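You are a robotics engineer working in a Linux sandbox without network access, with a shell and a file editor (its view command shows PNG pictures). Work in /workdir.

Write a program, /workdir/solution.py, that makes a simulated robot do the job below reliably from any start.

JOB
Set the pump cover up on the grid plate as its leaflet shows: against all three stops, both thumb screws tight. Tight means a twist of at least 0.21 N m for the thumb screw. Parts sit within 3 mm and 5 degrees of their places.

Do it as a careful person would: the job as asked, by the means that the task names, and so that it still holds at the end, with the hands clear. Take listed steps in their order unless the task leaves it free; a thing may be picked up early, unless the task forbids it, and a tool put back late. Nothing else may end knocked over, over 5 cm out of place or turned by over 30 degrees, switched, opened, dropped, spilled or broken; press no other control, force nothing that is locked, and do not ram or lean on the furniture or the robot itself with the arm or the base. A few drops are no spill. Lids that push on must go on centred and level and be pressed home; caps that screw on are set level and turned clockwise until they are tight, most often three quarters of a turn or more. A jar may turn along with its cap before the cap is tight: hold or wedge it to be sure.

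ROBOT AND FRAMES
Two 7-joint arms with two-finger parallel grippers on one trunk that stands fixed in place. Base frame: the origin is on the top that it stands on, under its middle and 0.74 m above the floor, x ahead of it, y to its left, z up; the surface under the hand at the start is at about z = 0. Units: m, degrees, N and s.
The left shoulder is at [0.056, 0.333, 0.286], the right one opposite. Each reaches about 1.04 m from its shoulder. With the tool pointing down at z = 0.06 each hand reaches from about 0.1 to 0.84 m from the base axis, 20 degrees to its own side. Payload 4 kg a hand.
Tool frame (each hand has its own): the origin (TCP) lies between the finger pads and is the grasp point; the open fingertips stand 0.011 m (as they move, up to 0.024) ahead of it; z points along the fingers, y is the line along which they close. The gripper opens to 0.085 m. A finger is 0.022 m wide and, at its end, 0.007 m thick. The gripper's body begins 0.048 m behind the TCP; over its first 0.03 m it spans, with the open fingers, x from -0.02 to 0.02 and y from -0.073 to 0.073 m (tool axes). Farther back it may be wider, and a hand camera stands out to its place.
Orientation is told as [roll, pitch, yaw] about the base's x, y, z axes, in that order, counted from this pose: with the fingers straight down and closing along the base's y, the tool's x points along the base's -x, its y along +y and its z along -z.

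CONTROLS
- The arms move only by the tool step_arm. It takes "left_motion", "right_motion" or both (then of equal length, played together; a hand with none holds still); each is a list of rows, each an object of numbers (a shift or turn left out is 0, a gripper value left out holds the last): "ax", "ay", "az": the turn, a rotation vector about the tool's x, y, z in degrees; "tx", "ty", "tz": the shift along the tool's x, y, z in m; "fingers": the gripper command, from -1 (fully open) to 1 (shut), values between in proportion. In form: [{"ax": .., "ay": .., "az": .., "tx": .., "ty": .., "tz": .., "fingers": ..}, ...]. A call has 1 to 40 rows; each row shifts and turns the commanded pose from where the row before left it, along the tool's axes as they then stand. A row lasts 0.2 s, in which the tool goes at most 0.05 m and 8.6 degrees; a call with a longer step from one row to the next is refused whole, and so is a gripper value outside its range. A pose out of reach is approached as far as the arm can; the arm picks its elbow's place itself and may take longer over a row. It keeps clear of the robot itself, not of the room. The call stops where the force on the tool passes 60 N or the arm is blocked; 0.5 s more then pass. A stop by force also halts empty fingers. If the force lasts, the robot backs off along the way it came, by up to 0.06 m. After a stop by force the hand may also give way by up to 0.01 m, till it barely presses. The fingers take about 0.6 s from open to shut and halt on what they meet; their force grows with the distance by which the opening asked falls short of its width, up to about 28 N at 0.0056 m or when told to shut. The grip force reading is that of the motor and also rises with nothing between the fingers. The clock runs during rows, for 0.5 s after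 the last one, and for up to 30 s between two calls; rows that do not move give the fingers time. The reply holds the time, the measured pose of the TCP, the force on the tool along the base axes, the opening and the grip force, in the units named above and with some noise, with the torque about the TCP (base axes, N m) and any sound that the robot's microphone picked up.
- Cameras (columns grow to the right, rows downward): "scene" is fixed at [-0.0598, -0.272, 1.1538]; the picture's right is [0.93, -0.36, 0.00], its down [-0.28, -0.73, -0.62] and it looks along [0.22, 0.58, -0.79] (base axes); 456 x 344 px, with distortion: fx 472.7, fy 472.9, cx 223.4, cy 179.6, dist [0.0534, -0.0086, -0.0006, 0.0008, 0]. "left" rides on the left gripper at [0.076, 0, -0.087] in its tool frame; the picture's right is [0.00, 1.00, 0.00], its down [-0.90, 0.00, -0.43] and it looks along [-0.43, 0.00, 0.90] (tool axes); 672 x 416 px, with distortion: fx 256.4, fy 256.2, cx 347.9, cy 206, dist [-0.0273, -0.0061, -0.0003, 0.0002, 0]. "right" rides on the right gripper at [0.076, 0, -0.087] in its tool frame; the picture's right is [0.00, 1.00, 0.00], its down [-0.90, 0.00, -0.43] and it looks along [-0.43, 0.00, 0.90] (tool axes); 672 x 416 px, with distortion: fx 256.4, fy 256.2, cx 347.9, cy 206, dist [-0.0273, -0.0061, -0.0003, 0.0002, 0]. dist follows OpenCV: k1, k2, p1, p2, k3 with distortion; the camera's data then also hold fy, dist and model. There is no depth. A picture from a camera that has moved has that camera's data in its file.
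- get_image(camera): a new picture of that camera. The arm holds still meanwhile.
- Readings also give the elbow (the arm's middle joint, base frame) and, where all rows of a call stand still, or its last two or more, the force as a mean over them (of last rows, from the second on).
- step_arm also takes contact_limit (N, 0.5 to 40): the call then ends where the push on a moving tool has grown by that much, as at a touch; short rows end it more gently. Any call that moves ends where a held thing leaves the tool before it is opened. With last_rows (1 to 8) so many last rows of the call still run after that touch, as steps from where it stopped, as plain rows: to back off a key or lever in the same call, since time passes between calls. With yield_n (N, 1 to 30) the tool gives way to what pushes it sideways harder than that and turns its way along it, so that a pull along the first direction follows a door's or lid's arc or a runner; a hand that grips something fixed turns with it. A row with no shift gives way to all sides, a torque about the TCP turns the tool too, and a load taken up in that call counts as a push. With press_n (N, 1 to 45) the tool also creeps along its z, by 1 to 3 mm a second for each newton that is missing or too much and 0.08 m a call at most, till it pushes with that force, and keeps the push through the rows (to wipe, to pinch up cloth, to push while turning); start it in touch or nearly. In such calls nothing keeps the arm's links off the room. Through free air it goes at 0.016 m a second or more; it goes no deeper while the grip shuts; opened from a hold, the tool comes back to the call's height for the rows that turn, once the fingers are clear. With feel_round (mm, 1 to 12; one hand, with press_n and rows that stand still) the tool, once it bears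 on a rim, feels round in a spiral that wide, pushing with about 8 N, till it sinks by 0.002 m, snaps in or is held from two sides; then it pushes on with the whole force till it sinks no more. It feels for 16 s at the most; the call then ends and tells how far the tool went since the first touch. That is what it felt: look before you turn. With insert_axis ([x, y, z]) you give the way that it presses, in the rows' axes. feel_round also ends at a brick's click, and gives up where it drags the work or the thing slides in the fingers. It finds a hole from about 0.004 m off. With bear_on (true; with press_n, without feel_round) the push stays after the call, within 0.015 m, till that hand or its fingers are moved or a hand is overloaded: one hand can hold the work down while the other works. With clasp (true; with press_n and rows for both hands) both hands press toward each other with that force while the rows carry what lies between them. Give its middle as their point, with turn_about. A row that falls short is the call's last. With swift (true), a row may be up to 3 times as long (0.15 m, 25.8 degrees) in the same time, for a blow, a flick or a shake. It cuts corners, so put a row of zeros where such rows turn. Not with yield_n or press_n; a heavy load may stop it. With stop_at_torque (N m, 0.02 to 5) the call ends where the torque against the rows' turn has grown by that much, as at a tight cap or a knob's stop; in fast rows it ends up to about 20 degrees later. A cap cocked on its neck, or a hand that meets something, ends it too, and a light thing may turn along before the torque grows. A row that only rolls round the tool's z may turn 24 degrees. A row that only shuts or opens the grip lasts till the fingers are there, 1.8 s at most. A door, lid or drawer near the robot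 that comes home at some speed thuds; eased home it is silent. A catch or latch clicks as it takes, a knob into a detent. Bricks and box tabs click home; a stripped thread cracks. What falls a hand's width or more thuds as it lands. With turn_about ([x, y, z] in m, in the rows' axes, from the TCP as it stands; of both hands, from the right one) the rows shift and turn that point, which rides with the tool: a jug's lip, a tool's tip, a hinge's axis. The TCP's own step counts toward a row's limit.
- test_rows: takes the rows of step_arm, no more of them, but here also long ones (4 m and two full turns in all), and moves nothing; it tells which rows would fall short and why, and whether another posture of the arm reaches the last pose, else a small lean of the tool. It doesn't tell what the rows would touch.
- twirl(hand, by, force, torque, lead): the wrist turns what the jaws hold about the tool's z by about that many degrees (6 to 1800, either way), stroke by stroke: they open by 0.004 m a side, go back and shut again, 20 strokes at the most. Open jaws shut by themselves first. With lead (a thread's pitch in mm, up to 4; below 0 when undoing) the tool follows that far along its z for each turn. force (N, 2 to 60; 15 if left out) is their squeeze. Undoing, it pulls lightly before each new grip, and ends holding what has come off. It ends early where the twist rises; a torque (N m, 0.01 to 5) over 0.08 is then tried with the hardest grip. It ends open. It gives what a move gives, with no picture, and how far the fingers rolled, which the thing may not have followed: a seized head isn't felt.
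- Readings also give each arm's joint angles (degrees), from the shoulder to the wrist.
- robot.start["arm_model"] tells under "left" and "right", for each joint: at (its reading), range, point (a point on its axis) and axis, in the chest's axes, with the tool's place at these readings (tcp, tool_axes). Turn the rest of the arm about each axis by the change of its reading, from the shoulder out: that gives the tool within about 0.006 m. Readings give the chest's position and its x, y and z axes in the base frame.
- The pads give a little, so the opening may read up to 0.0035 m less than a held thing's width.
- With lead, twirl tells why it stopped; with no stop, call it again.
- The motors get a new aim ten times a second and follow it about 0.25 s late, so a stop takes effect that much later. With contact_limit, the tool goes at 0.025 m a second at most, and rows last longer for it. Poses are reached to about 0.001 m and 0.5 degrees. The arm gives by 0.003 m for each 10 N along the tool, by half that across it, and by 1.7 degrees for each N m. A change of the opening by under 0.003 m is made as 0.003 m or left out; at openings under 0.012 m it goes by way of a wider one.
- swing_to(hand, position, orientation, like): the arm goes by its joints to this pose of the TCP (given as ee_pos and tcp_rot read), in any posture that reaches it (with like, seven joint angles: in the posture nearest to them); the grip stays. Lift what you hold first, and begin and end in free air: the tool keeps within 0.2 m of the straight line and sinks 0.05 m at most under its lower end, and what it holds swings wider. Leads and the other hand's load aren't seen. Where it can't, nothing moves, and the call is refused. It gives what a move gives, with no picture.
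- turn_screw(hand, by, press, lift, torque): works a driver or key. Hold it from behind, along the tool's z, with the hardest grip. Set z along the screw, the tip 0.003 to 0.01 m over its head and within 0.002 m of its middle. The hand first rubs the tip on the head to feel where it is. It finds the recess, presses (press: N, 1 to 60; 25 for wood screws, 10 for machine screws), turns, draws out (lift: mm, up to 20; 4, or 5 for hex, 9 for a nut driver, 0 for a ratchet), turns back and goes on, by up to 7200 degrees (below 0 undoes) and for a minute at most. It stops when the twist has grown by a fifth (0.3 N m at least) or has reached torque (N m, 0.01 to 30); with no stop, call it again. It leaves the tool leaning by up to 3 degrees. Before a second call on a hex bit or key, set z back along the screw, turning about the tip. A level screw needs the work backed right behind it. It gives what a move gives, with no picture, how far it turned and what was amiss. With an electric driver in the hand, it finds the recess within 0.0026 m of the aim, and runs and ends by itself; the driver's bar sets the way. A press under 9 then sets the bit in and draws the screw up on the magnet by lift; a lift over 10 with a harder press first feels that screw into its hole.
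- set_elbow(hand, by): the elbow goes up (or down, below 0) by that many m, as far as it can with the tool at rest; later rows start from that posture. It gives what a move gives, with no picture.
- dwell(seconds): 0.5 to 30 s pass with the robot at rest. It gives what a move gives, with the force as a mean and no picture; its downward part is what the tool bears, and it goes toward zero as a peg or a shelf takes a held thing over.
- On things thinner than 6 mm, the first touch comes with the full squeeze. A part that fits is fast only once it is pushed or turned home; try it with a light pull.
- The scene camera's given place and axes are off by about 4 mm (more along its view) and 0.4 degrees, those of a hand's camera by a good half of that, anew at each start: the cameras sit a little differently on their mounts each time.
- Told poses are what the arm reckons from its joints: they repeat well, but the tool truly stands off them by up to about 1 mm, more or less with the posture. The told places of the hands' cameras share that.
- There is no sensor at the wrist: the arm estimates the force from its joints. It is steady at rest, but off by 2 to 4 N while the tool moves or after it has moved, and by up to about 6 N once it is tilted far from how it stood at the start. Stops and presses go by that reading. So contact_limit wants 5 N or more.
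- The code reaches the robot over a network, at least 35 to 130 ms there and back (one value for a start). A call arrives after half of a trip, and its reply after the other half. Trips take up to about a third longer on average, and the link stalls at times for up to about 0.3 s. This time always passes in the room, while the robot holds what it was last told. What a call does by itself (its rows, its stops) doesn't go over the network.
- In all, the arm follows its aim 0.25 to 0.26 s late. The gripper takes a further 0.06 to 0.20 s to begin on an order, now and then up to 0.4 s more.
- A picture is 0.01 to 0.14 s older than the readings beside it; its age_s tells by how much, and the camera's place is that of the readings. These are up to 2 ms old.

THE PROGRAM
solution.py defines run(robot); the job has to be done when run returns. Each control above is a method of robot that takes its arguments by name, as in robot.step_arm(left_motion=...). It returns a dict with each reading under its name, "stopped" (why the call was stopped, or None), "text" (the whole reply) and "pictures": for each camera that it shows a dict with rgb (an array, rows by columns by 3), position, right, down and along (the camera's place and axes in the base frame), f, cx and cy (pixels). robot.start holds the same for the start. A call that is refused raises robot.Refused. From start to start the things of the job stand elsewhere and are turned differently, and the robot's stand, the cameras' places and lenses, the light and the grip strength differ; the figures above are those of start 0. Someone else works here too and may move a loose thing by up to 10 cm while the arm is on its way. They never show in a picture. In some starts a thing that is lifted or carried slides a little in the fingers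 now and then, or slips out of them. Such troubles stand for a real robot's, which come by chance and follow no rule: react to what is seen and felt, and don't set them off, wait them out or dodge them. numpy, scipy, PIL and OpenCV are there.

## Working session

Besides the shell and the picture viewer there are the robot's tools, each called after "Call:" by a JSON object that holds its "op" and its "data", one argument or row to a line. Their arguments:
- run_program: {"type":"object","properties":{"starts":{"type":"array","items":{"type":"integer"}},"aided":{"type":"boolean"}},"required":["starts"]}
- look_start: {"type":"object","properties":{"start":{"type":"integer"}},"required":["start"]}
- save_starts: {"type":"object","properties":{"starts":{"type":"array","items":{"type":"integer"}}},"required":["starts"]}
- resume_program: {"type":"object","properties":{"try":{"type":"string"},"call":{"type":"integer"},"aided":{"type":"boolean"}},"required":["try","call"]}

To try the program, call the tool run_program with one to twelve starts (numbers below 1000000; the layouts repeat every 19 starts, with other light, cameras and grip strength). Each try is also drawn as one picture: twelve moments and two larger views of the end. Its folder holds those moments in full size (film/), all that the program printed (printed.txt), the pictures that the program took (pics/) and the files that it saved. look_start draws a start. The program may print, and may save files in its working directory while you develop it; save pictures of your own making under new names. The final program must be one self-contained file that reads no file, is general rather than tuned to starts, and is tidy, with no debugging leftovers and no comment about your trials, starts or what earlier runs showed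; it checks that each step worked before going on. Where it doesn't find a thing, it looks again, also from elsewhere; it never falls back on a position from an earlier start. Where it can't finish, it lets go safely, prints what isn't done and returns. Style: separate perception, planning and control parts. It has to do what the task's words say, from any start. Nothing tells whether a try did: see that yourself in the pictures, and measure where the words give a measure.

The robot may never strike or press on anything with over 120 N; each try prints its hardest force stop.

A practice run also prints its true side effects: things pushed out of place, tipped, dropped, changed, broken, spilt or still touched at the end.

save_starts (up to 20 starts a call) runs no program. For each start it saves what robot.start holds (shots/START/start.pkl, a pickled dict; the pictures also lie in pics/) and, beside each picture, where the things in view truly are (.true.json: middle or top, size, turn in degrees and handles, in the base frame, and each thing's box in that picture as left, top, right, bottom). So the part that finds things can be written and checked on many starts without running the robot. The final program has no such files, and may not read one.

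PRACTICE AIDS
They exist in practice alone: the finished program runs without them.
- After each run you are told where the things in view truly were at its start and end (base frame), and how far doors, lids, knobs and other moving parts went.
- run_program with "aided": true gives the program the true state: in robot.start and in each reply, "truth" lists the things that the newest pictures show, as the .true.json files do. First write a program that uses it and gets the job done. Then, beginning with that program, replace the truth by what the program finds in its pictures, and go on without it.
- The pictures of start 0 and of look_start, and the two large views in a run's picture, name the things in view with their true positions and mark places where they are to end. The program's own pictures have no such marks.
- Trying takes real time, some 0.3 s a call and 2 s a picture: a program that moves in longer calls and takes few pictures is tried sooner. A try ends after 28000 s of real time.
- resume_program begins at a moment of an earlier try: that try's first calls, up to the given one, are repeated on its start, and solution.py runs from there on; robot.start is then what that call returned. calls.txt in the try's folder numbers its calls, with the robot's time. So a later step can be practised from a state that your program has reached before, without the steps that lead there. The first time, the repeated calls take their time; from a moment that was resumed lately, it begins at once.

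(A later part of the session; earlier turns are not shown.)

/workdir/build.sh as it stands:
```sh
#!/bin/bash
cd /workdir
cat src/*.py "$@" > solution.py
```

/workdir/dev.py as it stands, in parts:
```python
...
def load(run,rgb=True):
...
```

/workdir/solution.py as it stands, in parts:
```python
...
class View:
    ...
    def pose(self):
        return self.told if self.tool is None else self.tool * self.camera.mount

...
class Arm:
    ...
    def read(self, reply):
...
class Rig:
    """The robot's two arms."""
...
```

```bash
cd /workdir && cat src/30_arm.py src/32_room.py src/34_views.py src/40_arm.py
```

```text
# ======================================================================================
# Planning: the robot's body
# ======================================================================================

class Chain:
    """Kinematics of one arm. Every method takes arrays of postures, in radians."""
    AXIS_OF_JOINT = (2, 1, 2, 1, 2, 1, 2)

    def __init__(self, model, chest):
        self.limits = np.radians(model["range"])
        carry, points, self.signs = ORIGIN, [], np.ones(7)
        for i, index in enumerate(self.AXIS_OF_JOINT):
            point, axis = chest + model["point"][i], unit(model["axis"][i])
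            points.append(carry(point))
            self.signs[i] = np.sign((carry.R @ axis)[index])
            back = rotation(-axis * np.radians(model["at"][i]))
            carry = carry * Pose(point - back @ point, back)
        points.append(carry(chest + model["tcp"]))
        self.base, self.shoulder = points[0], points[1]
        self.links = np.diff(points, axis=0)
        self.tool_axes = np.round(carry.R @ np.transpose(model["tool_axes"]))
        self.upper, self.fore, self.hand = np.diff(np.array(points)[1::2, 2])

    def forward(self, q):
        """The joints' points and the TCP, the joints' axes and the tool's orientation."""
        R = np.broadcast_to(np.eye(3), q.shape[:-1] + (3, 3))
        points, axes = [np.broadcast_to(self.base, q.shape[:-1] + (3,))], []
        for i, index in enumerate(self.AXIS_OF_JOINT):
            axes.append(R[..., index] * self.signs[i])
            R = R @ turn_about(index, q[..., i] * self.signs[i])
            points.append(points[-1] + R @ self.links[i])
        return np.stack(points, -2), np.stack(axes, -2), R @ self.tool_axes

    def tool(self, q):
        points, _, R = self.forward(q)
        return Pose(points[-1], R)

    def solve(self, q, p, R, rounds=4):
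        """The postures nearest to q that reach these poses, and whether they do."""
        for step in range(rounds + 1):
            points, axes, now = self.forward(q)
            turn = 0.5 * np.cross(now, R, axis=-2).sum(-1)
            error = np.concatenate([p - points[:, -1], 0.3 * turn], -1)
            if step == rounds:
                return q, np.linalg.norm(error, axis=-1) < 5e-4
            J = np.concatenate([np.cross(axes, points[:, -1:] - points[:, :-1]), 0.3 * axes], -1)
            gain = np.linalg.solve(J.transpose(0, 2, 1) @ J + 2e-5 * np.eye(6), error[..., None])
            q = q + np.clip((J @ gain)[..., 0], -0.4, 0.4)

    def slack(self, q):
        """How far the joint that is nearest to an end of its range is from it."""
        return np.minimum(q - self.limits[:, 0], self.limits[:, 1] - q).min(-1)

    def postures(self, p, R, swivels=np.radians(np.arange(-104, 105, 16))):
        """Postures for several tool poses, each with the index of the pose it reaches."""
        reach = p - self.hand * R[..., 2] - self.shoulder
        span = np.linalg.norm(reach, axis=-1)
        index = np.flatnonzero((span < self.upper + self.fore - 0.004) & (span > 0.235))
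        index, swivel, arm_flip, wrist_flip = (
            a.ravel() for a in np.meshgrid(index, swivels, [1, -1], [1, -1], indexing="ij"))
        reach, span = reach[index], span[index, None]
        along = reach / span
        above = unit(UP - along * along[:, 2:])
        out = np.cos(swivel)[:, None] * above + np.sin(swivel)[:, None] * np.cross(along, above)
        foot = (self.upper ** 2 - self.fore ** 2 + span ** 2) / (2 * span)
        elbow = along * foot + out * np.sqrt(np.maximum(self.upper ** 2 - foot ** 2, 0))
        q = np.zeros((len(index), 7))

        def aim(direction, flip):
            return (np.arctan2(flip * direction[:, 1], flip * direction[:, 0]),
                    flip * np.arccos(np.clip(direction[:, 2], -1, 1)))

        q[:, 0], q[:, 1] = aim(elbow / self.upper, arm_flip)
        frame = turn_about(2, q[:, 0]) @ turn_about(1, q[:, 1])
        q[:, 2], q[:, 3] = aim(np.einsum("nji,nj->ni", frame, unit(reach - elbow)), 1)
        frame = frame @ turn_about(2, q[:, 2]) @ turn_about(1, q[:, 3])
        left = frame.transpose(0, 2, 1) @ R[index] @ self.tool_axes.T
        q[:, 4], q[:, 5] = aim(left[..., 2], wrist_flip)
        q[:, 6] = np.arctan2(wrist_flip * left[:, 2, 1], -wrist_flip * left[:, 2, 0])
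        q *= self.signs
        keep = self.slack(q) > 0
        index = index[keep]
        q, reached = self.solve(q[keep], p[index], R[index])
        keep = reached & (self.slack(q) > MIN_SLACK)
        return q[keep], index[keep]


MIN_SLACK = np.radians(4.0)
FULL_OPENING = 0.085
CAMERA_IN_TOOL = Pose(np.array([0.076, 0.0, -0.087]), rotation([0, -0.445, 0]) @ turn_about(2, np.pi / 2))

# Balls that cover the robot: (x, y, z, radius), or for an arm (joint, share of the way to
# the next joint, radius).
ARM_BALLS = np.array(
    [(1, s, r) for s, r in ((0, .068), (.33, .058), (.66, .05))]
    + [(2, s, r) for s, r in ((0, .05), (.33, .052), (.66, .06))]
    + [(3, s, r) for s, r in ((0, .068), (.33, .058), (.66, .048))]
    + [(4, s, r) for s, r in ((0, .042), (.5, .048))]
    + [(5, s, r) for s, r in ((0, .052), (.3, .046), (.6, .042))])
HAND_BALLS = np.array(
    [(0, 0, -.16, .042), (0, 0, -.12, .042), (.05, .022, -.152, .032), (.05, -.022, -.152, .032),
     (.082, 0, -.098, .022), (-.042, 0, -.1, .024), (0, 0, -.075, .028), (0, 0, 0, .026)]
    + [(0, side * y, z, r) for side in (1, -1)
       for y, z, r in ((.045, -.08, .032), (.05, -.042, .027), (.04, -.003, .02))])
MAST_BALLS = np.array(
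    [(0, 0, z, .046) for z in (.015, .055)]
    + [(x, 0, .092, .028) for x in np.arange(-.09, .07, .025)]
    + [(-.163 * s, 0, .1 + .62 * s, .026) for s in np.linspace(0, 1, 22)]
    + [(-.15, 0, .8, .05), (-.13, 0, .86, .07)])


def fingertip(opening):
    """How far the fingertips stand ahead of the TCP."""
    return min(0.024, np.sqrt(0.0571 ** 2 - (opening / 2 - 0.0049) ** 2) - 0.032)


def hand_boxes(opening):
    """The gripper as boxes (low corner, high corner) in the tool frame, fingertips first."""
    half, tip = opening / 2, fingertip(opening)
    knuckle = 0.062 + 0.011 * opening / FULL_OPENING
    pairs = [((-.011, half, tip - .016), (.011, half + .0085, tip)),
             ((-.011, half, tip - .037), (.011, half + .0125, tip - .016)),
             ((-.0195, half, tip - .062), (.0195, half + .032, tip - .038))]
    boxes = []
    for low, high in pairs:
        boxes += [(low, high), ((low[0], -high[1], low[2]), (high[0], -low[1], high[2]))]
    boxes += [((-.02, -knuckle, -.1), (.02, knuckle, -.048)),
              ((-.037, -.037, -.18), (.037, .037, -.097)),
              ((-.056, -.02, -.119), (-.03, .02, -.082)),
              ((.035, -.045, -.17), (.077, .045, -.135)),
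              ((.066, -.015, -.114), (.1, .015, -.081))]
    return np.array(boxes)


def box_skin(low, high, spacing):
    """Points on the faces of a box."""
    ticks = [np.linspace(a, b, int(np.ceil((b - a) / spacing)) + 1) for a, b in zip(low, high)]
    points = np.stack(np.meshgrid(*ticks), -1).reshape(-1, 3)
    return points[(np.isclose(points, low) | np.isclose(points, high)).any(1)]


def hand_skin(opening):
    """Points on the gripper, and how far each has to stay above whatever lies below it."""
    points, gaps = [], []
    for i, (low, high) in enumerate(hand_boxes(opening)):
        points.append(box_skin(low, high, 0.006 if i < 4 else 0.011))
        gaps.append(np.full(len(points[-1]), 0.0005 if i < 4 else 0.004))
    return np.concatenate(points), np.concatenate(gaps)


def carry_all(p, R, points):
    """The same points as each of several poses carries them."""
    return p[:, None] + points @ R.transpose(0, 2, 1)


def ball_gaps(centres, radii, balls):
    """The least gap between each of several sets of balls and one fixed set."""
    squares = ((centres ** 2).sum(-1)[..., None] - 2 * centres @ balls[:, :3].T
               + (balls[:, :3] ** 2).sum(-1))
    return (np.sqrt(np.maximum(squares, 0)) - radii[:, None] - balls[:, 3]).min((-1, -2))


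def body_balls(chain, q, load=np.zeros((0, 4))):
    """Centres and radii of the balls that cover an arm, its hand and its load."""
    points, _, R = chain.forward(q)
    joint, share = ARM_BALLS[:, 0].astype(int), ARM_BALLS[:, 1:2]
    arm = points[:, joint] * (1 - share) + points[:, joint + 1] * share
    hand = np.concatenate([HAND_BALLS, load])
    return (np.concatenate([arm, carry_all(points[:, -1], R, hand[:, :3])], 1),
            np.concatenate([ARM_BALLS[:, 2], hand[:, 3]]))


def column_balls(chain):
    return np.array([(*chain.base[:2], z, 0.052) for z in np.arange(0.02, 0.25, 0.032)])


# ======================================================================================
# Planning: free space and paths
# ======================================================================================

TRAVEL_FLOOR = 0.10
LEAFLET_FOOT, LEAFLET_LEFT, LEAFLET_TOP, LEAFLET_LEAN = 0.222, -0.215, 0.27, np.radians(33.0)
LEFT_WALL, BACK_WALL = -0.385, 0.41


def wall_gaps(plate, points):
    """How far points are from the walls and from the row of leaflets behind the plate."""
    u, v, _ = np.moveaxis((points - plate.p) @ plate.R, -1, 0)
    z = points[..., 2]
    face = (LEAFLET_FOOT - v) * np.cos(LEAFLET_LEAN) + z * np.sin(LEAFLET_LEAN)
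    beside = np.hypot(np.maximum(LEAFLET_LEFT - u, 0), np.maximum(face, 0))
    leaflet = np.maximum(np.where(beside > 0, beside, face), z - LEAFLET_TOP)
    return np.minimum(leaflet, np.minimum(u - LEFT_WALL, BACK_WALL - v))


class FreeSpace:
    """Where one arm, with its load, is clear of the room and of the rest of the robot."""

    def __init__(self, chain, plate, other_chain, other_posture, load=np.zeros((0, 4))):
        self.chain, self.plate, self.load = chain, plate, load
        centres, radii = body_balls(other_chain, other_posture[None])
        self.fixed = np.concatenate(
            [MAST_BALLS, column_balls(other_chain), np.column_stack([centres[0], radii])])
        self.column = column_balls(chain)

    def gaps(self, q, floor=0.0):
        """The least gap in each posture, with the hand kept above the floor height."""
        centres, radii = body_balls(self.chain, q, self.load)
        arm = len(ARM_BALLS)
        undersides = centres[..., 2] - radii
        folded = (np.linalg.norm(centres[:, arm - 2:, None] - centres[:, None, :6], axis=-1)
                  - radii[arm - 2:, None] - radii[:6])
        gaps = [ball_gaps(centres[:, 1:], radii[1:], self.fixed),
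                ball_gaps(centres[:, 6:], radii[6:], self.column),
                folded.min((1, 2)), undersides[:, :arm - 1].min(1) - 0.06]
        if floor:
            gaps.append(undersides[:, arm - 1:].min(1) - floor + 0.02)
        if self.plate is not None:
            gaps.append((wall_gaps(self.plate, centres[:, 1:]) - radii[1:]).min(1))
        return np.min(gaps, 0)

    def floor_lift(self, q):
        """How far the hand has to rise from each posture to be at travelling height."""
        centres, radii = body_balls(self.chain, q, self.load)
        return TRAVEL_FLOOR + 0.003 - (centres[..., 2] - radii)[:, len(ARM_BALLS) - 1:].min(1)

    def passable(self, starts, ends, least):
        """Whether straight moves of the joints from the starts to the ends stay clear."""
        starts, ends = np.broadcast_arrays(np.atleast_2d(starts), np.atleast_2d(ends))
        count = 2 + int(np.abs(ends - starts).max() / 0.06)
        alive = np.arange(len(starts))
        shares = np.linspace(0, 1, count + 1)[1:]
        for batch in (shares[i::4] for i in (2, 0, 1, 3)):
            if len(alive) and len(batch):
                q = starts[alive, None] + batch[:, None] * (ends - starts)[alive, None]
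                gaps = self.gaps(q.reshape(-1, 7), TRAVEL_FLOOR).reshape(len(alive), -1)
                alive = alive[gaps.min(1) > least]
        return np.isin(np.arange(len(starts)), alive)

    def path(self, start, goal):
        """Postures that lead from start to goal by clear straight moves, or None."""
        least = min(0.015, self.gaps(np.array([start, goal]), TRAVEL_FLOOR).min() - 0.004)
        if self.passable(start, goal, least)[0]:
            return [goal]
        chance = np.random.default_rng(0)
        low, high = (self.chain.limits + [0.1, -0.1]).T
        heads, tails = [], []
        for spread in (0.15, 0.3, 0.5, 0.8, 1.2):
            vias = start + chance.uniform(0, 1, (120, 1)) * (goal - start)
            vias = np.clip(vias + chance.normal(0, spread, vias.shape), low, high)
            vias = vias[self.gaps(vias, TRAVEL_FLOOR) > 0.02]
            if not len(vias):
                continue
            from_start, to_goal = self.passable(start, vias, least), self.passable(goal, vias, least)
            routes = [[via, goal] for via in vias[from_start & to_goal]]
            heads += list(vias[from_start])
            tails += list(vias[to_goal])
            if not routes and heads and tails:
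                pairs = sorted(itertools.product(heads, tails),
                               key=lambda pair: travel(start, *pair, goal))[:100]
                clear = self.passable(*np.transpose(pairs, (1, 0, 2)), least)
                routes = [[*pair, goal] for pair, ok in zip(pairs, clear) if ok]
            if routes:
                return min(routes, key=lambda route: travel(start, *route))
        return None


def travel(*postures):
    """The cost of going through these postures: mostly the turn of the busiest joint."""
    steps = [np.abs(b - a) for a, b in zip(postures, postures[1:])]
    return sum(step.max(-1) + 0.15 * step.sum(-1) for step in steps)


def swings(chain, start, end):
    """A straight move of the joints, cut into pieces in which the tool strays little."""
    shares = np.linspace(0, 1, 15)[:, None]
    track = chain.forward(start + shares * (end - start))[0][:, -1]
    stray = np.linalg.norm(track - (track[0] + shares * (track[-1] - track[0])), axis=1).max()
    if stray < 0.16 and track[:, 2].min() > min(track[0, 2], track[-1, 2]) - 0.035:
        return [end]
    middle = (start + end) / 2
    return swings(chain, start, middle) + swings(chain, middle, end)


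# ======================================================================================
# Planning: where to look from, and where to wait
# ======================================================================================

FEW_SWIVELS = np.radians([-75, -50, -25, 0, 25, 50, 75])


def strain(chain, q):
    """A cost for postures near the end of a joint's range."""
    return 4.0 * np.maximum(0.35 - chain.slack(q), 0)


def nearest_postures(space, now, p, R, swivels=FEW_SWIVELS):
    """For each tool pose that the arm can hold at travelling height, its cheapest posture."""
    q, index = space.chain.postures(p, R, swivels)
    cost = travel(now, q) + strain(space.chain, q)
    clear = np.flatnonzero(space.gaps(q, TRAVEL_FLOOR) > 0.018) if len(q) else index
    order = clear[np.argsort(cost[clear])]
    best = order[np.sort(np.unique(index[order], return_index=True)[1])]
    return q[best], index[best], cost[best]


def parking_postures(space, now):
    """Postures with the hand high over the arm's own side, the cheapest first."""
    y = space.chain.base[1]
    poses = [((x, y * side, z), turn_about(1, -pitch) @ TOOL_DOWN @ turn_about(2, roll))
             for x, side, z in ((.36, 1, .62), (.42, 1, .72), (.36, 1.2, .62))
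             for pitch in np.radians([40, 65, 90]) for roll in np.radians(range(0, 360, 30))]
    p, R = (np.array(column) for column in zip(*poses))
    return nearest_postures(space, now, p, R, np.radians([-30, -15, 0, 15, 30]))[0]


def aimed_tools(targets, distances, tilts, chance):
    """Tool poses whose camera has each target clear of the fingers, from a random side."""
    count = len(targets)
    frames = (turn_about(2, chance.uniform(-np.pi, np.pi, count)) @ turn_about(0, np.pi - tilts)
              @ turn_about(2, chance.uniform(-np.pi, np.pi, count)))
    places = targets - frames[..., 2] * distances[:, None]
    R = frames @ turn_about(0, -0.25) @ CAMERA_IN_TOOL.R.T
    return places - R @ CAMERA_IN_TOOL.p, R


def sight_of(space, camera, q, points, opening=FULL_OPENING):
    """For each posture, which points its camera sees past the robot, and where it stands."""
    joints, _, R = space.chain.forward(q)
    places, frames = joints[:, -1] + R @ CAMERA_IN_TOOL.p, R @ CAMERA_IN_TOOL.R
    lines = points - places[:, None]
    pixels = camera.lens.pixels(lines @ frames)
    size = np.array(camera.lens.shape[::-1])
    seen = (sample(camera.beside_hand(opening), pixels) > 0) & ((pixels > 20) & (pixels < size - 20)).all(-1)
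    lengths = np.linalg.norm(lines, axis=-1)
    blockers = np.concatenate([space.fixed, space.column])
    blockers = blockers[blockers[:, 2] < 0.5]
    for i in range(len(q)):
        offsets = blockers[:, :3] - places[i]
        along = np.clip(lines[i] @ offsets.T / lengths[i, :, None], 0, lengths[i, :, None])
        seen[i] &= ((offsets ** 2).sum(1) - along ** 2 > blockers[:, 3] ** 2).all(1)
    return seen, places


def coverage(points, places, seen, earlier):
    """How much views from these places add to what earlier (place, seen) views gave each point."""
    lines = places[:, None] - points
    distance = np.linalg.norm(lines, axis=-1)
    worth = seen * np.clip((0.56 - distance) / 0.2, 0, 1) * np.clip((lines[..., 2] / distance - 0.5) / 0.2, 0, 1)
    for place, gained in earlier:
        apart = np.arccos(np.clip((unit(lines) * unit(place - points)).sum(-1), -1, 1))
        worth *= 1 - np.minimum(gained * 2, 1) * np.clip(1 - apart / 0.45, 0, 1)
    return worth


def survey_postures(space, camera, now, points, wanted, earlier, chance, most=10):
    """Postures from which the points are seen as often as wanted, from different sides."""
    count = 700
    targets = points[chance.integers(len(points), size=count)]
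    tools = aimed_tools(targets, chance.uniform(0.24, 0.42, count), chance.uniform(0, 0.65, count), chance)
    q, _ = space.chain.postures(*tools, FEW_SWIVELS)
    q = q[(space.gaps(q, TRAVEL_FLOOR + 0.03) > 0.02) & (space.chain.slack(q) > 0.1)]
    q = q[np.argsort(travel(now, q) + chance.uniform(0, 3, len(q)))[:900]]
    seen, places = sight_of(space, camera, q, points)
    worth = coverage(points, places, seen, earlier)
    missing = np.maximum(wanted - sum(gained for _, gained in earlier), 0) * np.ones(len(points))
    chosen = []
    while len(chosen) < most and len(q):
        gain = (np.minimum(worth, missing) * missing / wanted).sum(1)
        best = np.argmax(gain / (1.5 + travel(now, q)))
        if gain[best] < 0.012 * len(points):
            break
        now, gained = q[best], worth[best].copy()
        chosen.append(now)
        earlier.append((places[best], gained))
        missing = np.maximum(missing - gained, 0)
        worth = coverage(points, places, seen, earlier)
    return chosen


# ======================================================================================
# Control: the arms
# ======================================================================================

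class Setback(Exception):
    """A step did not work; the job may go on in another way."""


class Arm:
    """One arm with its gripper and camera, and its latest readings."""

    def __init__(self, rig, side):
        start = rig.robot.start
        self.rig, self.side = rig, side
        self.chain = Chain(start["arm_model"][side], np.array(start["chest position"]))
        self.camera = Camera(start["pictures"][side])
        self.read(start)

    def read(self, reply):
        def reading(name):
            return np.array(reply[f"{self.side}_{name}"], float)

        if f"{self.side}_ee_pos" in reply:
            turn = Rotation.from_euler("xyz", reading("tcp_rot"), degrees=True).as_matrix()
            self.pose = Pose(reading("ee_pos"), turn @ TOOL_DOWN)
            self.posture = np.radians(reading("joint angles"))
            self.opening = float(reading("opening"))
            self.force = np.array(reply.get(f"{self.side}_mean force", reading("ft_force")), float)
            self.moment = reading("moment")

    def play(self, rows, **options):
        return self.rig.call("step_arm", **{f"{self.side}_motion": rows}, **options)

    def swing(self, posture):
        goal = self.chain.tool(posture)
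        angles = Rotation.from_matrix(goal.R @ TOOL_DOWN).as_euler("xyz", degrees=True)
        reply = self.rig.call("swing_to", hand=self.side, position=goal.p.tolist(),
                              orientation=angles.tolist(), like=np.degrees(posture).tolist())
        if reply["stopped"]:
            raise Setback(f"the {self.side} arm was stopped: {reply['stopped']}")

    def picture(self):
        picture = self.rig.call("get_image", camera=self.side)["pictures"][self.side]
        return View(self.camera, picture, self.pose, self.opening)


class Rig:
    """The robot's two arms."""

    def __init__(self, robot):
        self.robot = robot
        self.arms = [Arm(self, side) for side in ("left", "right")]

    def call(self, name, **arguments):
        try:
            reply = getattr(self.robot, name)(**arguments)
        except self.robot.Refused as refusal:
            raise Setback(f"{name} was refused: {refusal}") from None
        for arm in self.arms:
            arm.read(reply)
        return reply

    def other(self, arm):
        return self.arms[arm is self.arms[0]]
```

```bash
cd /workdir && cat dev.py tv.py exp/e2.py
```

```text
import pickle, copy, glob, time as _time
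import numpy as np
class Logged:
    def __init__(s, robot):
        s.r=robot; s.Refused=robot.Refused; s.start=robot.start; s.f=open('log.pkl','wb'); s.n=0
        s.put('start',{},robot.start,True)
    def put(s,name,kw,o,keep=False):
        if isinstance(o,dict):
            o=dict(o)
            if not keep: o['pictures']={k:{a:b for a,b in v.items() if a!='rgb'} for k,v in o.get('pictures',{}).items()}
            if 'truth' in o: s.truth=o['truth']
        pickle.dump((name,kw,o),s.f); s.f.flush()
    def __getattr__(s,name):
        def f(**kw):
            try: o=getattr(s.r,name)(**kw)
            except s.Refused as e:
                s.put(name,kw,str(e)); raise
            s.n+=1
            s.put(name,kw,o); return o
        return f
def load(run,rgb=True):
    import cv2
    L=[];f=open(run+'/log.pkl','rb')
    while True:
        try: L.append(pickle.load(f))
        except EOFError: break
    files=[p for p in sorted(glob.glob(run+'/pics/*.png'),key=lambda p:int(p.split('/')[-1].split('_')[0]))]
    n=sum(len(o['pictures']) for _,_,o in L[1:] if isinstance(o,dict))
    files=files[len(files)-n:]
    for name,kw,o in L[1:]:
        if isinstance(o,dict):
            for k,v in o['pictures'].items():
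                v['file']=files.pop(0); assert k in v['file']
                if rgb: v['rgb']=cv2.imread(v['file'])[:,:,::-1].copy()
    return L
class Replay:
    class Refused(Exception): pass
    class End(BaseException): pass
    def __init__(s,run,stop=None):
        s.L=load(run); s.start=s.L[0][2]; s.n=0; s.stop=stop or len(s.L)-1
    def __getattr__(s,name):
        def f(**kw):
            if s.n>=s.stop: raise s.End('end of log')
            s.n+=1; n,k,o=s.L[s.n]
            if n!=name: raise s.End(f'diverged at {s.n}: {name} vs {n}')
            if isinstance(o,str): raise s.Refused(o)
            return o
        return f
from solution import *
import dev
np.set_printoptions(precision=4,suppress=True,linewidth=160)
def views_of(run):
    L=dev.load(run);st=L[0][2]
    class Rb: start=st
    rig=Rig(Rb);V=[];truth=None
    for n,k,o in L[1:]:
        if isinstance(o,str): continue
        for a in rig.arms: a.read(o)
        if 'truth' in o and o['truth']: truth=o['truth']
        if n=='get_image' and k['camera']!='scene':
            a=rig.arms[k['camera']=='right'];v=View(a.camera,o['pictures'][a.side],a.pose,a.opening);v.side=a.side;v.q=a.posture;v.age=o['pictures'][a.side]['age_s'];v.truth=truth;v.file=o['pictures'][a.side]['file'];V.append(v)
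    return rig,V,st
def tile(ims,n,f='v/a.png'):
    h=max(i.shape[0] for i in ims);w=max(i.shape[1] for i in ims)
    ims=[cv2.copyMakeBorder(i,0,h-i.shape[0],0,w-i.shape[1],0) for i in ims]
    ims=ims+[ims[0]*0]*(-len(ims)%n)
    cv2.imwrite(f,np.vstack([np.hstack(ims[i:i+n]) for i in range(0,len(ims),n)]))
def calibrated(run):
    rig,V,st=views_of(run)
    plate=find_plate(V[:6]); P={}
    for a in rig.arms:
        S=[(v,*measure_grid(v,plate,0.008)) for v in V if v.side==a.side]
        S=[s for s in S if len(s[1])>=10]
        if S:
            a.camera.mount,P[a.side]=calibrate(S,plate)
            print(a.side,(a.camera.mount.p-CAMERA_IN_TOOL.p)*1e3,P[a.side].p,np.degrees(P[a.side].yaw))
    return rig,V,st,P
import sys,time; sys.path.insert(0,'/workdir'); import dev
def run(robot):
    np.set_printoptions(precision=4,suppress=True,linewidth=150)
    robot=dev.Logged(robot)
    rig=Rig(robot); L,R=rig.arms; st=robot.start
    V=[View(a.camera,st['pictures'][a.side],a.pose,a.opening) for a in rig.arms]+[View(Camera(st['pictures']['scene']),st['pictures']['scene'])]
    plate=find_plate(V); chance=np.random.default_rng(1)
    def space(a): o=rig.other(a); return FreeSpace(a.chain,plate,o.chain,o.posture)
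    def go(a,q):
        path=space(a).path(a.posture,q)
        if path is None: print('no path'); return False
        try:
            for w in path:
                for x in swings(a.chain,a.posture,w): a.swing(x)
        except Setback as e: print(e); return False
        return True
    def park(a):
        for q in parking_postures(space(a),a.posture)[:3]:
            if go(a,q): return
        print('cannot park')
    pts=plate(flat_grid(np.arange(-.37,.36,.03),np.arange(-.33,.22,.03),0).reshape(-1,3))
    fixed=np.concatenate([MAST_BALLS[:2],column_balls(L.chain),column_balls(R.chain)])
    pts=pts[np.linalg.norm(pts[:,None,:2]-fixed[:,:2],axis=-1).min(1)>0.06]
    earlier=[]
    T={}
    for arm in ([R,L] if plate.p[1]<0.2 else [L]):
        park(rig.other(arm))
        t=time.time()
        qs=survey_postures(space(arm),arm.camera,arm.posture,pts,2.5,earlier,chance)
        print(arm.side,len(qs),'plan',time.time()-t,'cover',np.percentile(sum(g for _,g in earlier),[0,2,5,10,50]))
        for q in qs:
            if go(arm,q): arm.picture()
        # plate views
        for k in range(6):
            n=100
            p,Rr=aimed_tools(np.tile(plate.p,(n,1)),chance.uniform(.17,.23,n),chance.uniform(0,.6,n),chance)
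            ok=np.abs(wrap(np.arctan2(Rr[:,1,0],Rr[:,0,0])-k*np.pi/3))<0.4
            q,i,c=nearest_postures(space(arm),arm.posture,p[ok],Rr[ok])
            if len(q) and go(arm,q[0]):
                arm.picture()
        things=[t for t in robot.truth if t['name'].split()[-1] in 'rest stop post cover strap screw tower'.split()]
        for t in things:
            c=np.array(t['centre'])
            if plate.p[1]<0.2 and (np.hypot(*(c-L.chain.base)[:2])>np.hypot(*(c-R.chain.base)[:2]))!=(arm is L): continue
            for tl in (0.1,0.75):
                n=60
                p,Rr=aimed_tools(np.tile(c,(n,1)),chance.uniform(.16,.22,n),chance.uniform(tl,tl+.25,n),chance)
                q,i,cc=nearest_postures(space(arm),arm.posture,p,Rr)
                if len(q) and go(arm,q[0]): arm.picture()
                else: print('no view',t['name'],c)
    if FINE:
        park(L)
        q,i,c=nearest_postures(space(R),R.posture,np.array([[0.3,-0.05,0.14]]),tool_turn(0)[None]); go(R,q[0])
        def show(s): print(s,R.pose.p,np.degrees(rotation_vector(R.pose.R@TOOL_DOWN)).round(1),R.force)
        show('swing')
        for k in range(2): rig.call('dwell',seconds=0.5); show('dwell')
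        for rows in [[{}],[dict(tz=0.03)],[{}],[dict(tx=0.0003)],[dict(tx=0.0003)],[dict(tx=-0.0003)],[dict(ty=0.0005)],[dict(ty=-0.0005)],[dict(ty=0.04)]*2,[{}],[dict(ty=-0.04)]*2+[{}],[{}],[dict(ax=0.3)],[dict(ax=-0.3)]]:
            R.play(rows); show(rows)
FINE=True
```

View /workdir/start0/pics/000_scene.png

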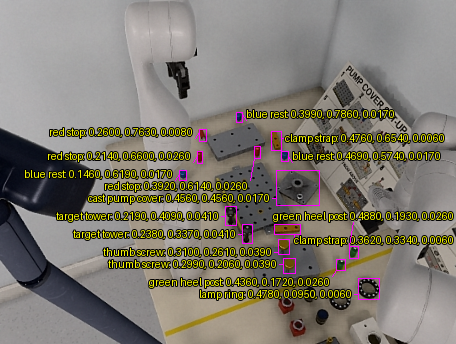

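```bash
cd /workdir && ls runs/007_start1 runs/007_start1/film && ls v && cat shots/1/pics/*scene*.true.json | head -c 1500; echo; ls shots/1/pics
```

```text
runs/007_start1:
calls.txt
film
film.png
log.pkl
pics
printed.txt
solution.py

runs/007_start1/film:
00_0s.png
01_22s.png
02_35s.png
03_56s.png
04_68s.png
05_89s.png
06_103s.png
07_125s.png
08_141s.png
09_171s.png
10_193s.png
11_226s.png
a.png
b.png
scenes0.png
scenes12.png
{"time_s": 0.0, "things": [{"name": "blue rest", "centre": [0.286, 0.386, 0.017], "size": [0.02, 0.02, 0.033], "yaw": 88.0, "tilt": 0, "foot_top_z": [0.0, 0.033], "box": [157, 119, 164, 130]}, {"name": "blue rest", "centre": [0.154, 0.086, 0.017], "size": [0.02, 0.02, 0.033], "yaw": -24.0, "tilt": 0, "foot_top_z": [0.0, 0.033], "box": [187, 218, 195, 229]}, {"name": "blue rest", "centre": [0.277, 0.232, 0.017], "size": [0.02, 0.02, 0.033], "yaw": 100.0, "tilt": 180, "foot_top_z": [0.0, 0.033], "box": [189, 155, 198, 166]}, {"name": "red stop", "centre": [0.197, 0.121, 0.026], "size": [0.016, 0.016, 0.051], "yaw": -165.0, "tilt": 0, "foot_top_z": [0.0, 0.051], "box": [192, 195, 199, 209]}, {"name": "red stop", "centre": [0.124, 0.218, 0.026], "size": [0.016, 0.016, 0.051], "yaw": -39.0, "tilt": 0, "foot_top_z": [0.0, 0.051], "box": [144, 186, 152, 200]}, {"name": "red stop", "centre": [0.404, 0.195, 0.026], "size": [0.016, 0.016, 0.051], "yaw": 102.0, "tilt": 0, "foot_top_z": [0.0, 0.051], "box": [235, 133, 241, 148]}, {"name": "cast pump cover", "centre": [0.475, 0.07, 0.017], "size": [0.103, 0.094, 0.034], "yaw": -90.0, "tilt": 0, "foot_top_z": [0.0, 0.034], "box": [264, 140, 314, 181]}, {"name": "green heel post", "centre": [0.231, -0.085, 0.026], "size": [0.018, 0.018, 0.052], "yaw": 37.0, "tilt": 0, "foot_top_z": [0.0, 0.052], "box": [260,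 247, 269, 259]}, {"name": "target tower", "centre": [0.164, -0.196, 0.041], "size": [0.03, 0.026, 0.081], "yaw": -161.0, "tilt": 0, "f
000_left.json
000_left.png
000_left.true.json
000_right.json
000_right.png
000_right.true.json
000_scene.json
000_scene.png
000_scene.true.json
```

```bash
cd /workdir && ./build.sh exp/e2.py
```

```text
(no output)
```

Call:
{"op": "run_program", "data": {
  "starts": [6,14,13],
  "aided": true
}}

```text
start 6: the program ran to its end; ended at 172 s after 106 calls; force stops 0; side effects: none; picture: runs/008_start6/film.png
truly, at the start (base frame, m): blue rest middle [0.472, 0.658, 0.017], turned -54.0 degrees; blue rest middle [0.343, 0.758, 0.017], turned 31.0 degrees; blue rest middle [0.446, 0.501, 0.017], turned -144.0 degrees; red stop middle [0.101, 0.621, 0.026], turned 153.0 degrees; red stop middle [0.451, 0.551, 0.008], turned 169.0 degrees; cast pump cover middle [0.479, 0.364, 0.017], turned -89.0 degrees; green heel post middle [0.414, 0.304, 0.009], turned -131.0 degrees; target tower middle [0.23, 0.188, 0.041], turned 56.0 degrees; clamp strap middle [0.45, 0.46, 0.006], turned 177.0 degrees; green heel post middle [0.449, 0.229, 0.009], turned -133.0 degrees; target tower middle [0.202, 0.133, 0.041], turned 37.0 degrees; clamp strap middle [0.48, 0.171, 0.006], turned 48.0 degrees; thumb screw middle [0.291, 0.275, 0.01], turned 110.0 degrees; thumb screw middle [0.336, 0.17, 0.039], turned -91.0 degrees; camera lens middle [0.323, 0.015, 0.021], turned -90.0 degrees; camera lens middle [0.323, 0.077, 0.021], turned -90.0 degrees
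truly, at the end (base frame, m): blue rest middle [0.472, 0.658, 0.017], turned -54.0 degrees; blue rest middle [0.343, 0.758, 0.017], turned 31.0 degrees; blue rest middle [0.446, 0.501, 0.017], turned -144.0 degrees; red stop middle [0.101, 0.621, 0.026], turned 153.0 degrees; red stop middle [0.451, 0.551, 0.008], turned 169.0 degrees; cast pump cover middle [0.479, 0.364, 0.017], turned -89.0 degrees; green heel post middle [0.414, 0.304, 0.009], turned -131.0 degrees; target tower middle [0.23, 0.188, 0.041], turned 56.0 degrees; clamp strap middle [0.45, 0.46, 0.006], turned 177.0 degrees; green heel post middle [0.449, 0.229, 0.009], turned -133.0 degrees; target tower middle [0.202, 0.133, 0.041], turned 37.0 degrees; clamp strap middle [0.48, 0.171, 0.006], turned 48.0 degrees; thumb screw middle [0.291, 0.275, 0.01], turned 110.0 degrees; thumb screw middle [0.336, 0.17, 0.039], turned -91.0 degrees; camera lens middle [0.323, 0.015, 0.021], turned -90.0 degrees; camera module middle [0.258, 0.015, 0.018], turned -95.0 degrees
left 10 plan 4.378118276596069 cover [0.702  1.1057 1.3034 1.7354 2.8811]
no view blue rest [0.472 0.658 0.017]
no view blue rest [0.343 0.758 0.017]
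no view blue rest [0.343 0.758 0.017]
no view green heel post [0.414 0.304 0.009]
no view clamp strap [0.45  0.46  0.006]
no view clamp strap [0.48  0.171 0.006]
swing [ 0.2995 -0.05    0.1398] [-0.  -0.1 -0.1] [-1.4  0.1  0.7]
dwell [ 0.2997 -0.05    0.1403] [ 0.1 -0.  -0.1] [-1.36  0.17  0.59]
dwell [ 0.2997 -0.05    0.1402] [ 0.1 -0.  -0.1] [-1.34  0.19  0.58]
[{}] [ 0.2997 -0.05    0.1403] [ 0.1 -0.  -0.1] [-1.35  0.17  0.57]
[{'tz': 0.03}] [ 0.3    -0.0497  0.1095] [ 0.   0.  -0.2] [-2.8  0.6  2.2]
[{}] [ 0.2999 -0.0499  0.1099] [ 0.1 -0.  -0.1] [-2.96  0.6   2.31]
[{'tx': 0.0003}] [ 0.3    -0.0498  0.1099] [ 0.1 -0.  -0.1] [-3.   0.5  2.3]
[{'tx': 0.0003}] [ 0.2999 -0.0498  0.1098] [ 0.1 -0.  -0.1] [-2.9  0.6  2.1]
[{'tx': -0.0003}] [ 0.3    -0.0498  0.1099] [ 0.1 -0.  -0.1] [-2.8  0.5  2.3]
[{'ty': 0.0005}] [ 0.3    -0.0499  0.1099] [ 0.1 -0.  -0.1] [-2.9  0.7  2.2]
[{'ty': -0.0005}] [ 0.2999 -0.0498  0.1099] [ 0.1 -0.  -0.1] [-2.8  0.6  2.1]
[{'ty': 0.04}, {'ty': 0.04}] [0.2997 0.0304 0.1102] [-0.2  0.  -0.1] [-1.4 -0.3  0.2]
[{}] [0.2994 0.03   0.1099] [ 0.1 -0.  -0.1] [-1.05 -1.22 -0.49]
[{'ty': -0.04}, {'ty': -0.04}, {}] [ 0.2992 -0.0502  0.1105] [ 0.1 -0.1 -0.1] [-0.9  0.2 -0.2]
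[{}] [ 0.2992 -0.05    0.1103] [ 0.1 -0.  -0.1] [-0.91  0.17 -0.23]
[{'ax': 0.3}] [ 0.2992 -0.05    0.1104] [ 0.1 -0.  -0.1] [-1.   0.1 -0.2]
[{'ax': -0.3}] [ 0.2992 -0.05    0.1104] [ 0.1 -0.  -0.1] [-1.1  0.1 -0.2]

start 14: the program ran to its end; ended at 227 s after 135 calls; force stops 0; side effects: none; picture: runs/008_start14/film.png
truly, at the start (base frame, m): blue rest middle [0.408, 0.213, 0.017], turned 156.0 degrees; blue rest middle [0.151, 0.209, 0.017], turned -82.0 degrees; blue rest middle [0.44, 0.332, 0.017], turned -167.0 degrees; red stop middle [0.071, 0.212, 0.026], turned -118.0 degrees; red stop middle [0.31, 0.382, 0.026], turned -12.0 degrees; red stop middle [0.455, 0.28, 0.026], turned -18.0 degrees; cast pump cover middle [0.456, 0.041, 0.017], turned 0.0 degrees; green heel post middle [0.194, -0.222, 0.026], turned 173.0 degrees; target tower middle [0.066, -0.156, 0.011], turned -12.0 degrees; clamp strap middle [0.457, 0.148, 0.006], turned 100.0 degrees; green heel post middle [0.303, -0.053, 0.031], turned -29.0 degrees; target tower middle [0.165, 0.024, 0.041], turned -59.0 degrees; clamp strap middle [0.495, -0.066, 0.006], turned -138.0 degrees; thumb screw middle [0.346, -0.103, 0.039], turned -90.0 degrees; thumb screw middle [0.333, -0.224, 0.01], turned 147.0 degrees; rest and stop holder middle [0.323, 0.29, 0.01], turned -90.0 degrees
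truly, at the end (base frame, m): blue rest middle [0.408, 0.213, 0.017], turned 156.0 degrees; blue rest middle [0.151, 0.209, 0.017], turned -82.0 degrees; blue rest middle [0.44, 0.332, 0.017], turned -167.0 degrees; red stop middle [0.071, 0.212, 0.026], turned -118.0 degrees; red stop middle [0.31, 0.382, 0.026], turned -12.0 degrees; red stop middle [0.455, 0.28, 0.026], turned -18.0 degrees; cast pump cover middle [0.456, 0.041, 0.017], turned 0.0 degrees; green heel post middle [0.194, -0.222, 0.026], turned 173.0 degrees; target tower middle [0.066, -0.156, 0.011], turned -12.0 degrees; clamp strap middle [0.457, 0.148, 0.006], turned 100.0 degrees; green heel post middle [0.303, -0.053, 0.031], turned -29.0 degrees; target tower middle [0.165, 0.024, 0.041], turned -59.0 degrees; clamp strap middle [0.495, -0.066, 0.006], turned -138.0 degrees; thumb screw middle [0.346, -0.103, 0.039], turned -90.0 degrees; thumb screw middle [0.333, -0.224, 0.01], turned 147.0 degrees; clamp holder middle [0.346, -0.131, 0.012], turned -90.0 degrees
right 10 plan 2.78113055229187 cover [0.     0.5559 1.2875 1.6206 2.9055]
no view blue rest [0.408 0.213 0.017]
no view cast pump cover [0.456 0.041 0.017]
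no view clamp strap [0.457 0.148 0.006]
left 1 plan 2.287240505218506 cover [0.     0.6482 1.5215 1.874  3.2732]
no view clamp strap [ 0.495 -0.066  0.006]
swing [ 0.2999 -0.0499  0.14  ] [-0.1 -0.1  0.3] [-1.8 -1.2  0.1]
dwell [ 0.2998 -0.0499  0.1401] [-0.1 -0.1 -0. ] [-1.45 -0.8  -0.6 ]
dwell [ 0.2998 -0.0499  0.1401] [-0.1 -0.1 -0. ] [-1.4  -0.74 -0.74]
[{}] [ 0.2998 -0.0499  0.1401] [-0.1 -0.1 -0. ] [-1.4  -0.74 -0.75]
[{'tz': 0.03}] [ 0.2998 -0.0504  0.1099] [-0.1  0.  -0.1] [-2.  -0.4  0.6]
[{}] [ 0.2995 -0.0502  0.1103] [-0.1 -0.1 -0. ] [-1.33 -0.3   0.78]
[{'tx': 0.0003}] [ 0.2995 -0.0502  0.1103] [-0.1 -0.1 -0. ] [-1.3 -0.3  0.8]
[{'tx': 0.0003}] [ 0.2995 -0.0502  0.1103] [-0.1 -0.1 -0. ] [-1.3 -0.3  0.8]
[{'tx': -0.0003}] [ 0.2995 -0.0502  0.1103] [-0.1 -0.1 -0. ] [-1.3 -0.3  0.8]
[{'ty': 0.0005}] [ 0.3001 -0.0491  0.1103] [-0.1 -0.1 -0. ] [0.2 0.3 1.3]
[{'ty': -0.0005}] [ 0.2996 -0.05    0.11  ] [-0.1 -0.1 -0. ] [ 0.  -1.3  1.7]
[{'ty': 0.04}, {'ty': 0.04}] [0.2995 0.0305 0.1097] [-0.4 -0.1 -0.1] [-0.9 -0.3  1.5]
[{}] [0.2996 0.0301 0.1098] [-0.1 -0.1 -0. ] [-0.16 -1.11  1.85]
[{'ty': -0.04}, {'ty': -0.04}, {}] [ 0.2999 -0.0499  0.1099] [ 0.  -0.1  0. ] [ 0.5 -1.   2.1]
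[{}] [ 0.2998 -0.05    0.1098] [-0.1 -0.1 -0. ] [ 0.47 -1.12  2.1 ]
[{'ax': 0.3}] [ 0.2998 -0.05    0.1098] [-0.1 -0.1 -0. ] [ 0.5 -1.1  2.1]
[{'ax': -0.3}] [ 0.2998 -0.0499  0.1098] [-0.1 -0.1 -0. ] [ 0.5 -1.1  2.1]

start 13: the program ran to its end; ended at 233 s after 133 calls; force stops 0; side effects: none; picture: runs/008_start13/film.png
truly, at the start (base frame, m): blue rest middle [-0.005, 0.223, 0.017], turned -11.0 degrees; blue rest middle [0.122, 0.181, 0.017], turned 100.0 degrees; blue rest middle [0.38, 0.262, 0.017], turned 72.0 degrees; red stop middle [0.038, 0.19, 0.026], turned -47.0 degrees; red stop middle [0.233, 0.394, 0.026], turned -109.0 degrees; red stop middle [0.384, 0.204, 0.026], turned 171.0 degrees; cast pump cover middle [0.371, 0.09, 0.017], turned -170.0 degrees; green heel post middle [0.165, -0.211, 0.026], turned -88.0 degrees; target tower middle [0.069, -0.089, 0.041], turned -125.0 degrees; clamp strap middle [0.392, 0.344, 0.006], turned -11.0 degrees; green heel post middle [0.357, -0.06, 0.026], turned 155.0 degrees; target tower middle [0.105, 0.085, 0.041], turned -125.0 degrees; clamp strap middle [0.382, -0.137, 0.006], turned -50.0 degrees; thumb screw middle [0.226, -0.047, 0.018], turned -86.0 degrees; thumb screw middle [0.23, -0.176, 0.039], turned -89.0 degrees; set-up leaflet middle [0.548, 0.058, 0.133], turned -90.0 degrees
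truly, at the end (base frame, m): blue rest middle [-0.005, 0.223, 0.017], turned -11.0 degrees; blue rest middle [0.122, 0.181, 0.017], turned 100.0 degrees; blue rest middle [0.38, 0.262, 0.017], turned 72.0 degrees; red stop middle [0.038, 0.19, 0.026], turned -47.0 degrees; red stop middle [0.233, 0.394, 0.026], turned -109.0 degrees; red stop middle [0.384, 0.204, 0.026], turned 171.0 degrees; cast pump cover middle [0.371, 0.09, 0.017], turned -170.0 degrees; green heel post middle [0.165, -0.211, 0.026], turned -88.0 degrees; target tower middle [0.069, -0.089, 0.041], turned -125.0 degrees; clamp strap middle [0.392, 0.344, 0.006], turned -11.0 degrees; green heel post middle [0.357, -0.06, 0.026], turned 155.0 degrees; target tower middle [0.105, 0.085, 0.041], turned -125.0 degrees; clamp strap middle [0.382, -0.137, 0.006], turned -50.0 degrees; thumb screw middle [0.226, -0.047, 0.018], turned -86.0 degrees; thumb screw middle [0.23, -0.176, 0.039], turned -89.0 degrees; clamp holder middle [0.229, -0.148, 0.012], turned -89.0 degrees
right 10 plan 4.2891364097595215 cover [0.     0.47   0.9688 1.5969 2.8247]
no path
no view blue rest [0.38  0.262 0.017]
no path
no view red stop [0.038 0.19  0.026]
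no view red stop [0.038 0.19  0.026]
no view clamp strap [0.392 0.344 0.006]
no view clamp strap [0.392 0.344 0.006]
swing_to was refused: it found no way there; nothing moved
swing_to was refused: it found no way there; nothing moved
swing_to was refused: it found no way there; nothing moved
cannot park
left 2 plan 2.440817356109619 cover [0.5784 1.3055 1.7957 1.9935 2.9884]
no path
no view clamp strap [ 0.382 -0.137  0.006]
swing [ 0.2995 -0.0499  0.1405] [0.2 0.1 0.1] [-1.2 -1.  -0.1]
dwell [ 0.2998 -0.0498  0.1405] [0.2 0.1 0.1] [-1.24 -0.98 -0.1 ]
dwell [ 0.2998 -0.0498  0.1405] [0.2 0.1 0.1] [-1.23 -1.   -0.1 ]
[{}] [ 0.2998 -0.0498  0.1405] [0.2 0.1 0.1] [-1.23 -1.   -0.09]
[{'tz': 0.03}] [ 0.2997 -0.0503  0.1105] [0.2 0.1 0.1] [-1.6 -2.8  1.4]
[{}] [ 0.2997 -0.0504  0.1104] [0.2 0.1 0.1] [-1.11 -2.71  1.94]
[{'tx': 0.0003}] [ 0.2997 -0.0504  0.1104] [0.2 0.1 0.1] [-1.2 -2.7  2. ]
[{'tx': 0.0003}] [ 0.2997 -0.0504  0.1104] [0.2 0.1 0.1] [-1.1 -2.7  1.9]
[{'tx': -0.0003}] [ 0.2997 -0.0504  0.1104] [0.2 0.1 0.1] [-1.2 -2.7  1.9]
[{'ty': 0.0005}] [ 0.2996 -0.0504  0.1104] [0.2 0.1 0.1] [-1.2 -2.7  1.9]
[{'ty': -0.0005}] [ 0.2996 -0.0504  0.1104] [0.2 0.1 0.1] [-1.2 -2.7  2. ]
[{'ty': 0.04}, {'ty': 0.04}] [0.3    0.0305 0.1098] [0.  0.2 0. ] [-0.9 -3.2  1.2]
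[{}] [0.3    0.0299 0.1097] [0.2 0.1 0.1] [-0.86 -3.8   0.54]
[{'ty': -0.04}, {'ty': -0.04}, {}] [ 0.2994 -0.0504  0.11  ] [ 0.1 -0.1  0.1] [-0.3  0.1 -0.1]
[{}] [ 0.2994 -0.0499  0.1099] [0.  0.  0.1] [-0.26  0.16 -0.14]
[{'ax': 0.3}] [ 0.2994 -0.0499  0.1099] [0.  0.  0.1] [-0.3  0.1 -0.1]
[{'ax': -0.3}] [ 0.2994 -0.0499  0.11  ] [0.  0.  0.1] [-0.3  0.2 -0.2]
```

```bash
cd /workdir; ls runs
```

```text
002_start1
003_start1
004_start1
005_start1
006_start1
007_start1
008_start13
008_start14
008_start6
```

```bash
cd /workdir && for r in runs/008*; do echo $r; ls -l --time-style=full-iso $r/pics | sed -n '2p;$p' | awk '{print $7,$9}';  ls -l --time-style=full-iso $r/log.pkl $r/solution.py| awk '{print $7,$9}'; done; cat > t.py <<'E'
from tv import *
L=dev.load('runs/008_start13',False)
st=L[0][2]
class Rb: start=st
rig=Rig(Rb)
for i,(n,k,o) in enumerate(L[1:]):
    if isinstance(o,str):
        print(i,n,k,o); 
        for a in rig.arms: print(a.side,np.degrees(a.posture),a.pose.p)
    else:
        for a in rig.arms: a.read(o)
print(np.degrees(rig.arms[0].chain.limits))
print(np.degrees(rig.arms[1].chain.limits))
E
python3 t.py
```

```text
runs/008_start13
00:00:00.000000000 000_left.json
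00:00:00.000000000 140_left.png
21:54:33.255033958 runs/008_start13/log.pkl
21:50:20.245055576 runs/008_start13/solution.py
runs/008_start14
00:00:00.000000000 000_left.json
00:00:00.000000000 142_left.png
21:54:17.479215979 runs/008_start14/log.pkl
21:50:21.766689076 runs/008_start14/solution.py
runs/008_start6
00:00:00.000000000 000_left.json
00:00:00.000000000 110_left.png
21:53:16.020440655 runs/008_start6/log.pkl
21:50:21.847781432 runs/008_start6/solution.py
73 swing_to {'hand': 'right', 'position': [0.42000000000000687, -0.3299999999999752, 0.719999999999983], 'orientation': [-90.00000000000605, 29.99999999999915, 89.99999999998957], 'like': [-10.04684592864665, -36.33683287284161, -1.551966871870304, 108.60356260184048, 152.8762690329702, -19.595972170010217, 144.83055478068857]} it found no way there; nothing moved
left [ -38.5  -22.9  -11.8   76.3  -20.9   88.9 -130.9] [0.3601 0.33   0.6198]
right [ 34.6   2.7  16.9 105.1 138.9 -49.  138.5] [ 0.4526 -0.041   0.3789]
74 swing_to {'hand': 'right', 'position': [0.4200000000000069, -0.32999999999997576, 0.7199999999999827], 'orientation': [-90.00000000000529, -8.523886546322225e-13, 89.9999999999927], 'like': [-10.047014526798128, -36.33635224341041, -1.5513612369818166, 108.60159986804817, 152.87649197128712, -19.597622034425008, 114.83048183020101]} it found no way there; nothing moved
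left [ -38.5  -22.9  -11.8   76.3  -20.9   88.9 -130.9] [0.3601 0.33   0.6198]
right [ 34.6   2.7  16.9 105.1 138.9 -49.  138.5] [ 0.4526 -0.041   0.3789]
75 swing_to {'hand': 'right', 'position': [0.42000000000000726, -0.32999999999997587, 0.7199999999999824], 'orientation': [-90.00000000000621, -30.00000000000088, 89.99999999999588], 'like': [-10.046125882420556, -36.33592069856322, -1.5497216130350613, 108.60025378493307, 152.8767264675079, -19.598769733604062, 84.831086971293]} it found no way there; nothing moved
left [ -38.5  -22.9  -11.8   76.3  -20.9   88.9 -130.9] [0.3601 0.33   0.6198]
right [ 34.6   2.7  16.9 105.1 138.9 -49.  138.5] [ 0.4526 -0.041   0.3789]
[[-175.  175.]
 [-126.  126.]
 [-175.  175.]
 [   2.  145.]
 [-175.  175.]
 [-117.  117.]
 [-175.  175.]]
[[-175.  175.]
 [-126.  126.]
 [-175.  175.]
 [   2.  145.]
 [-175.  175.]
 [-117.  117.]
 [-175.  175.]]
```

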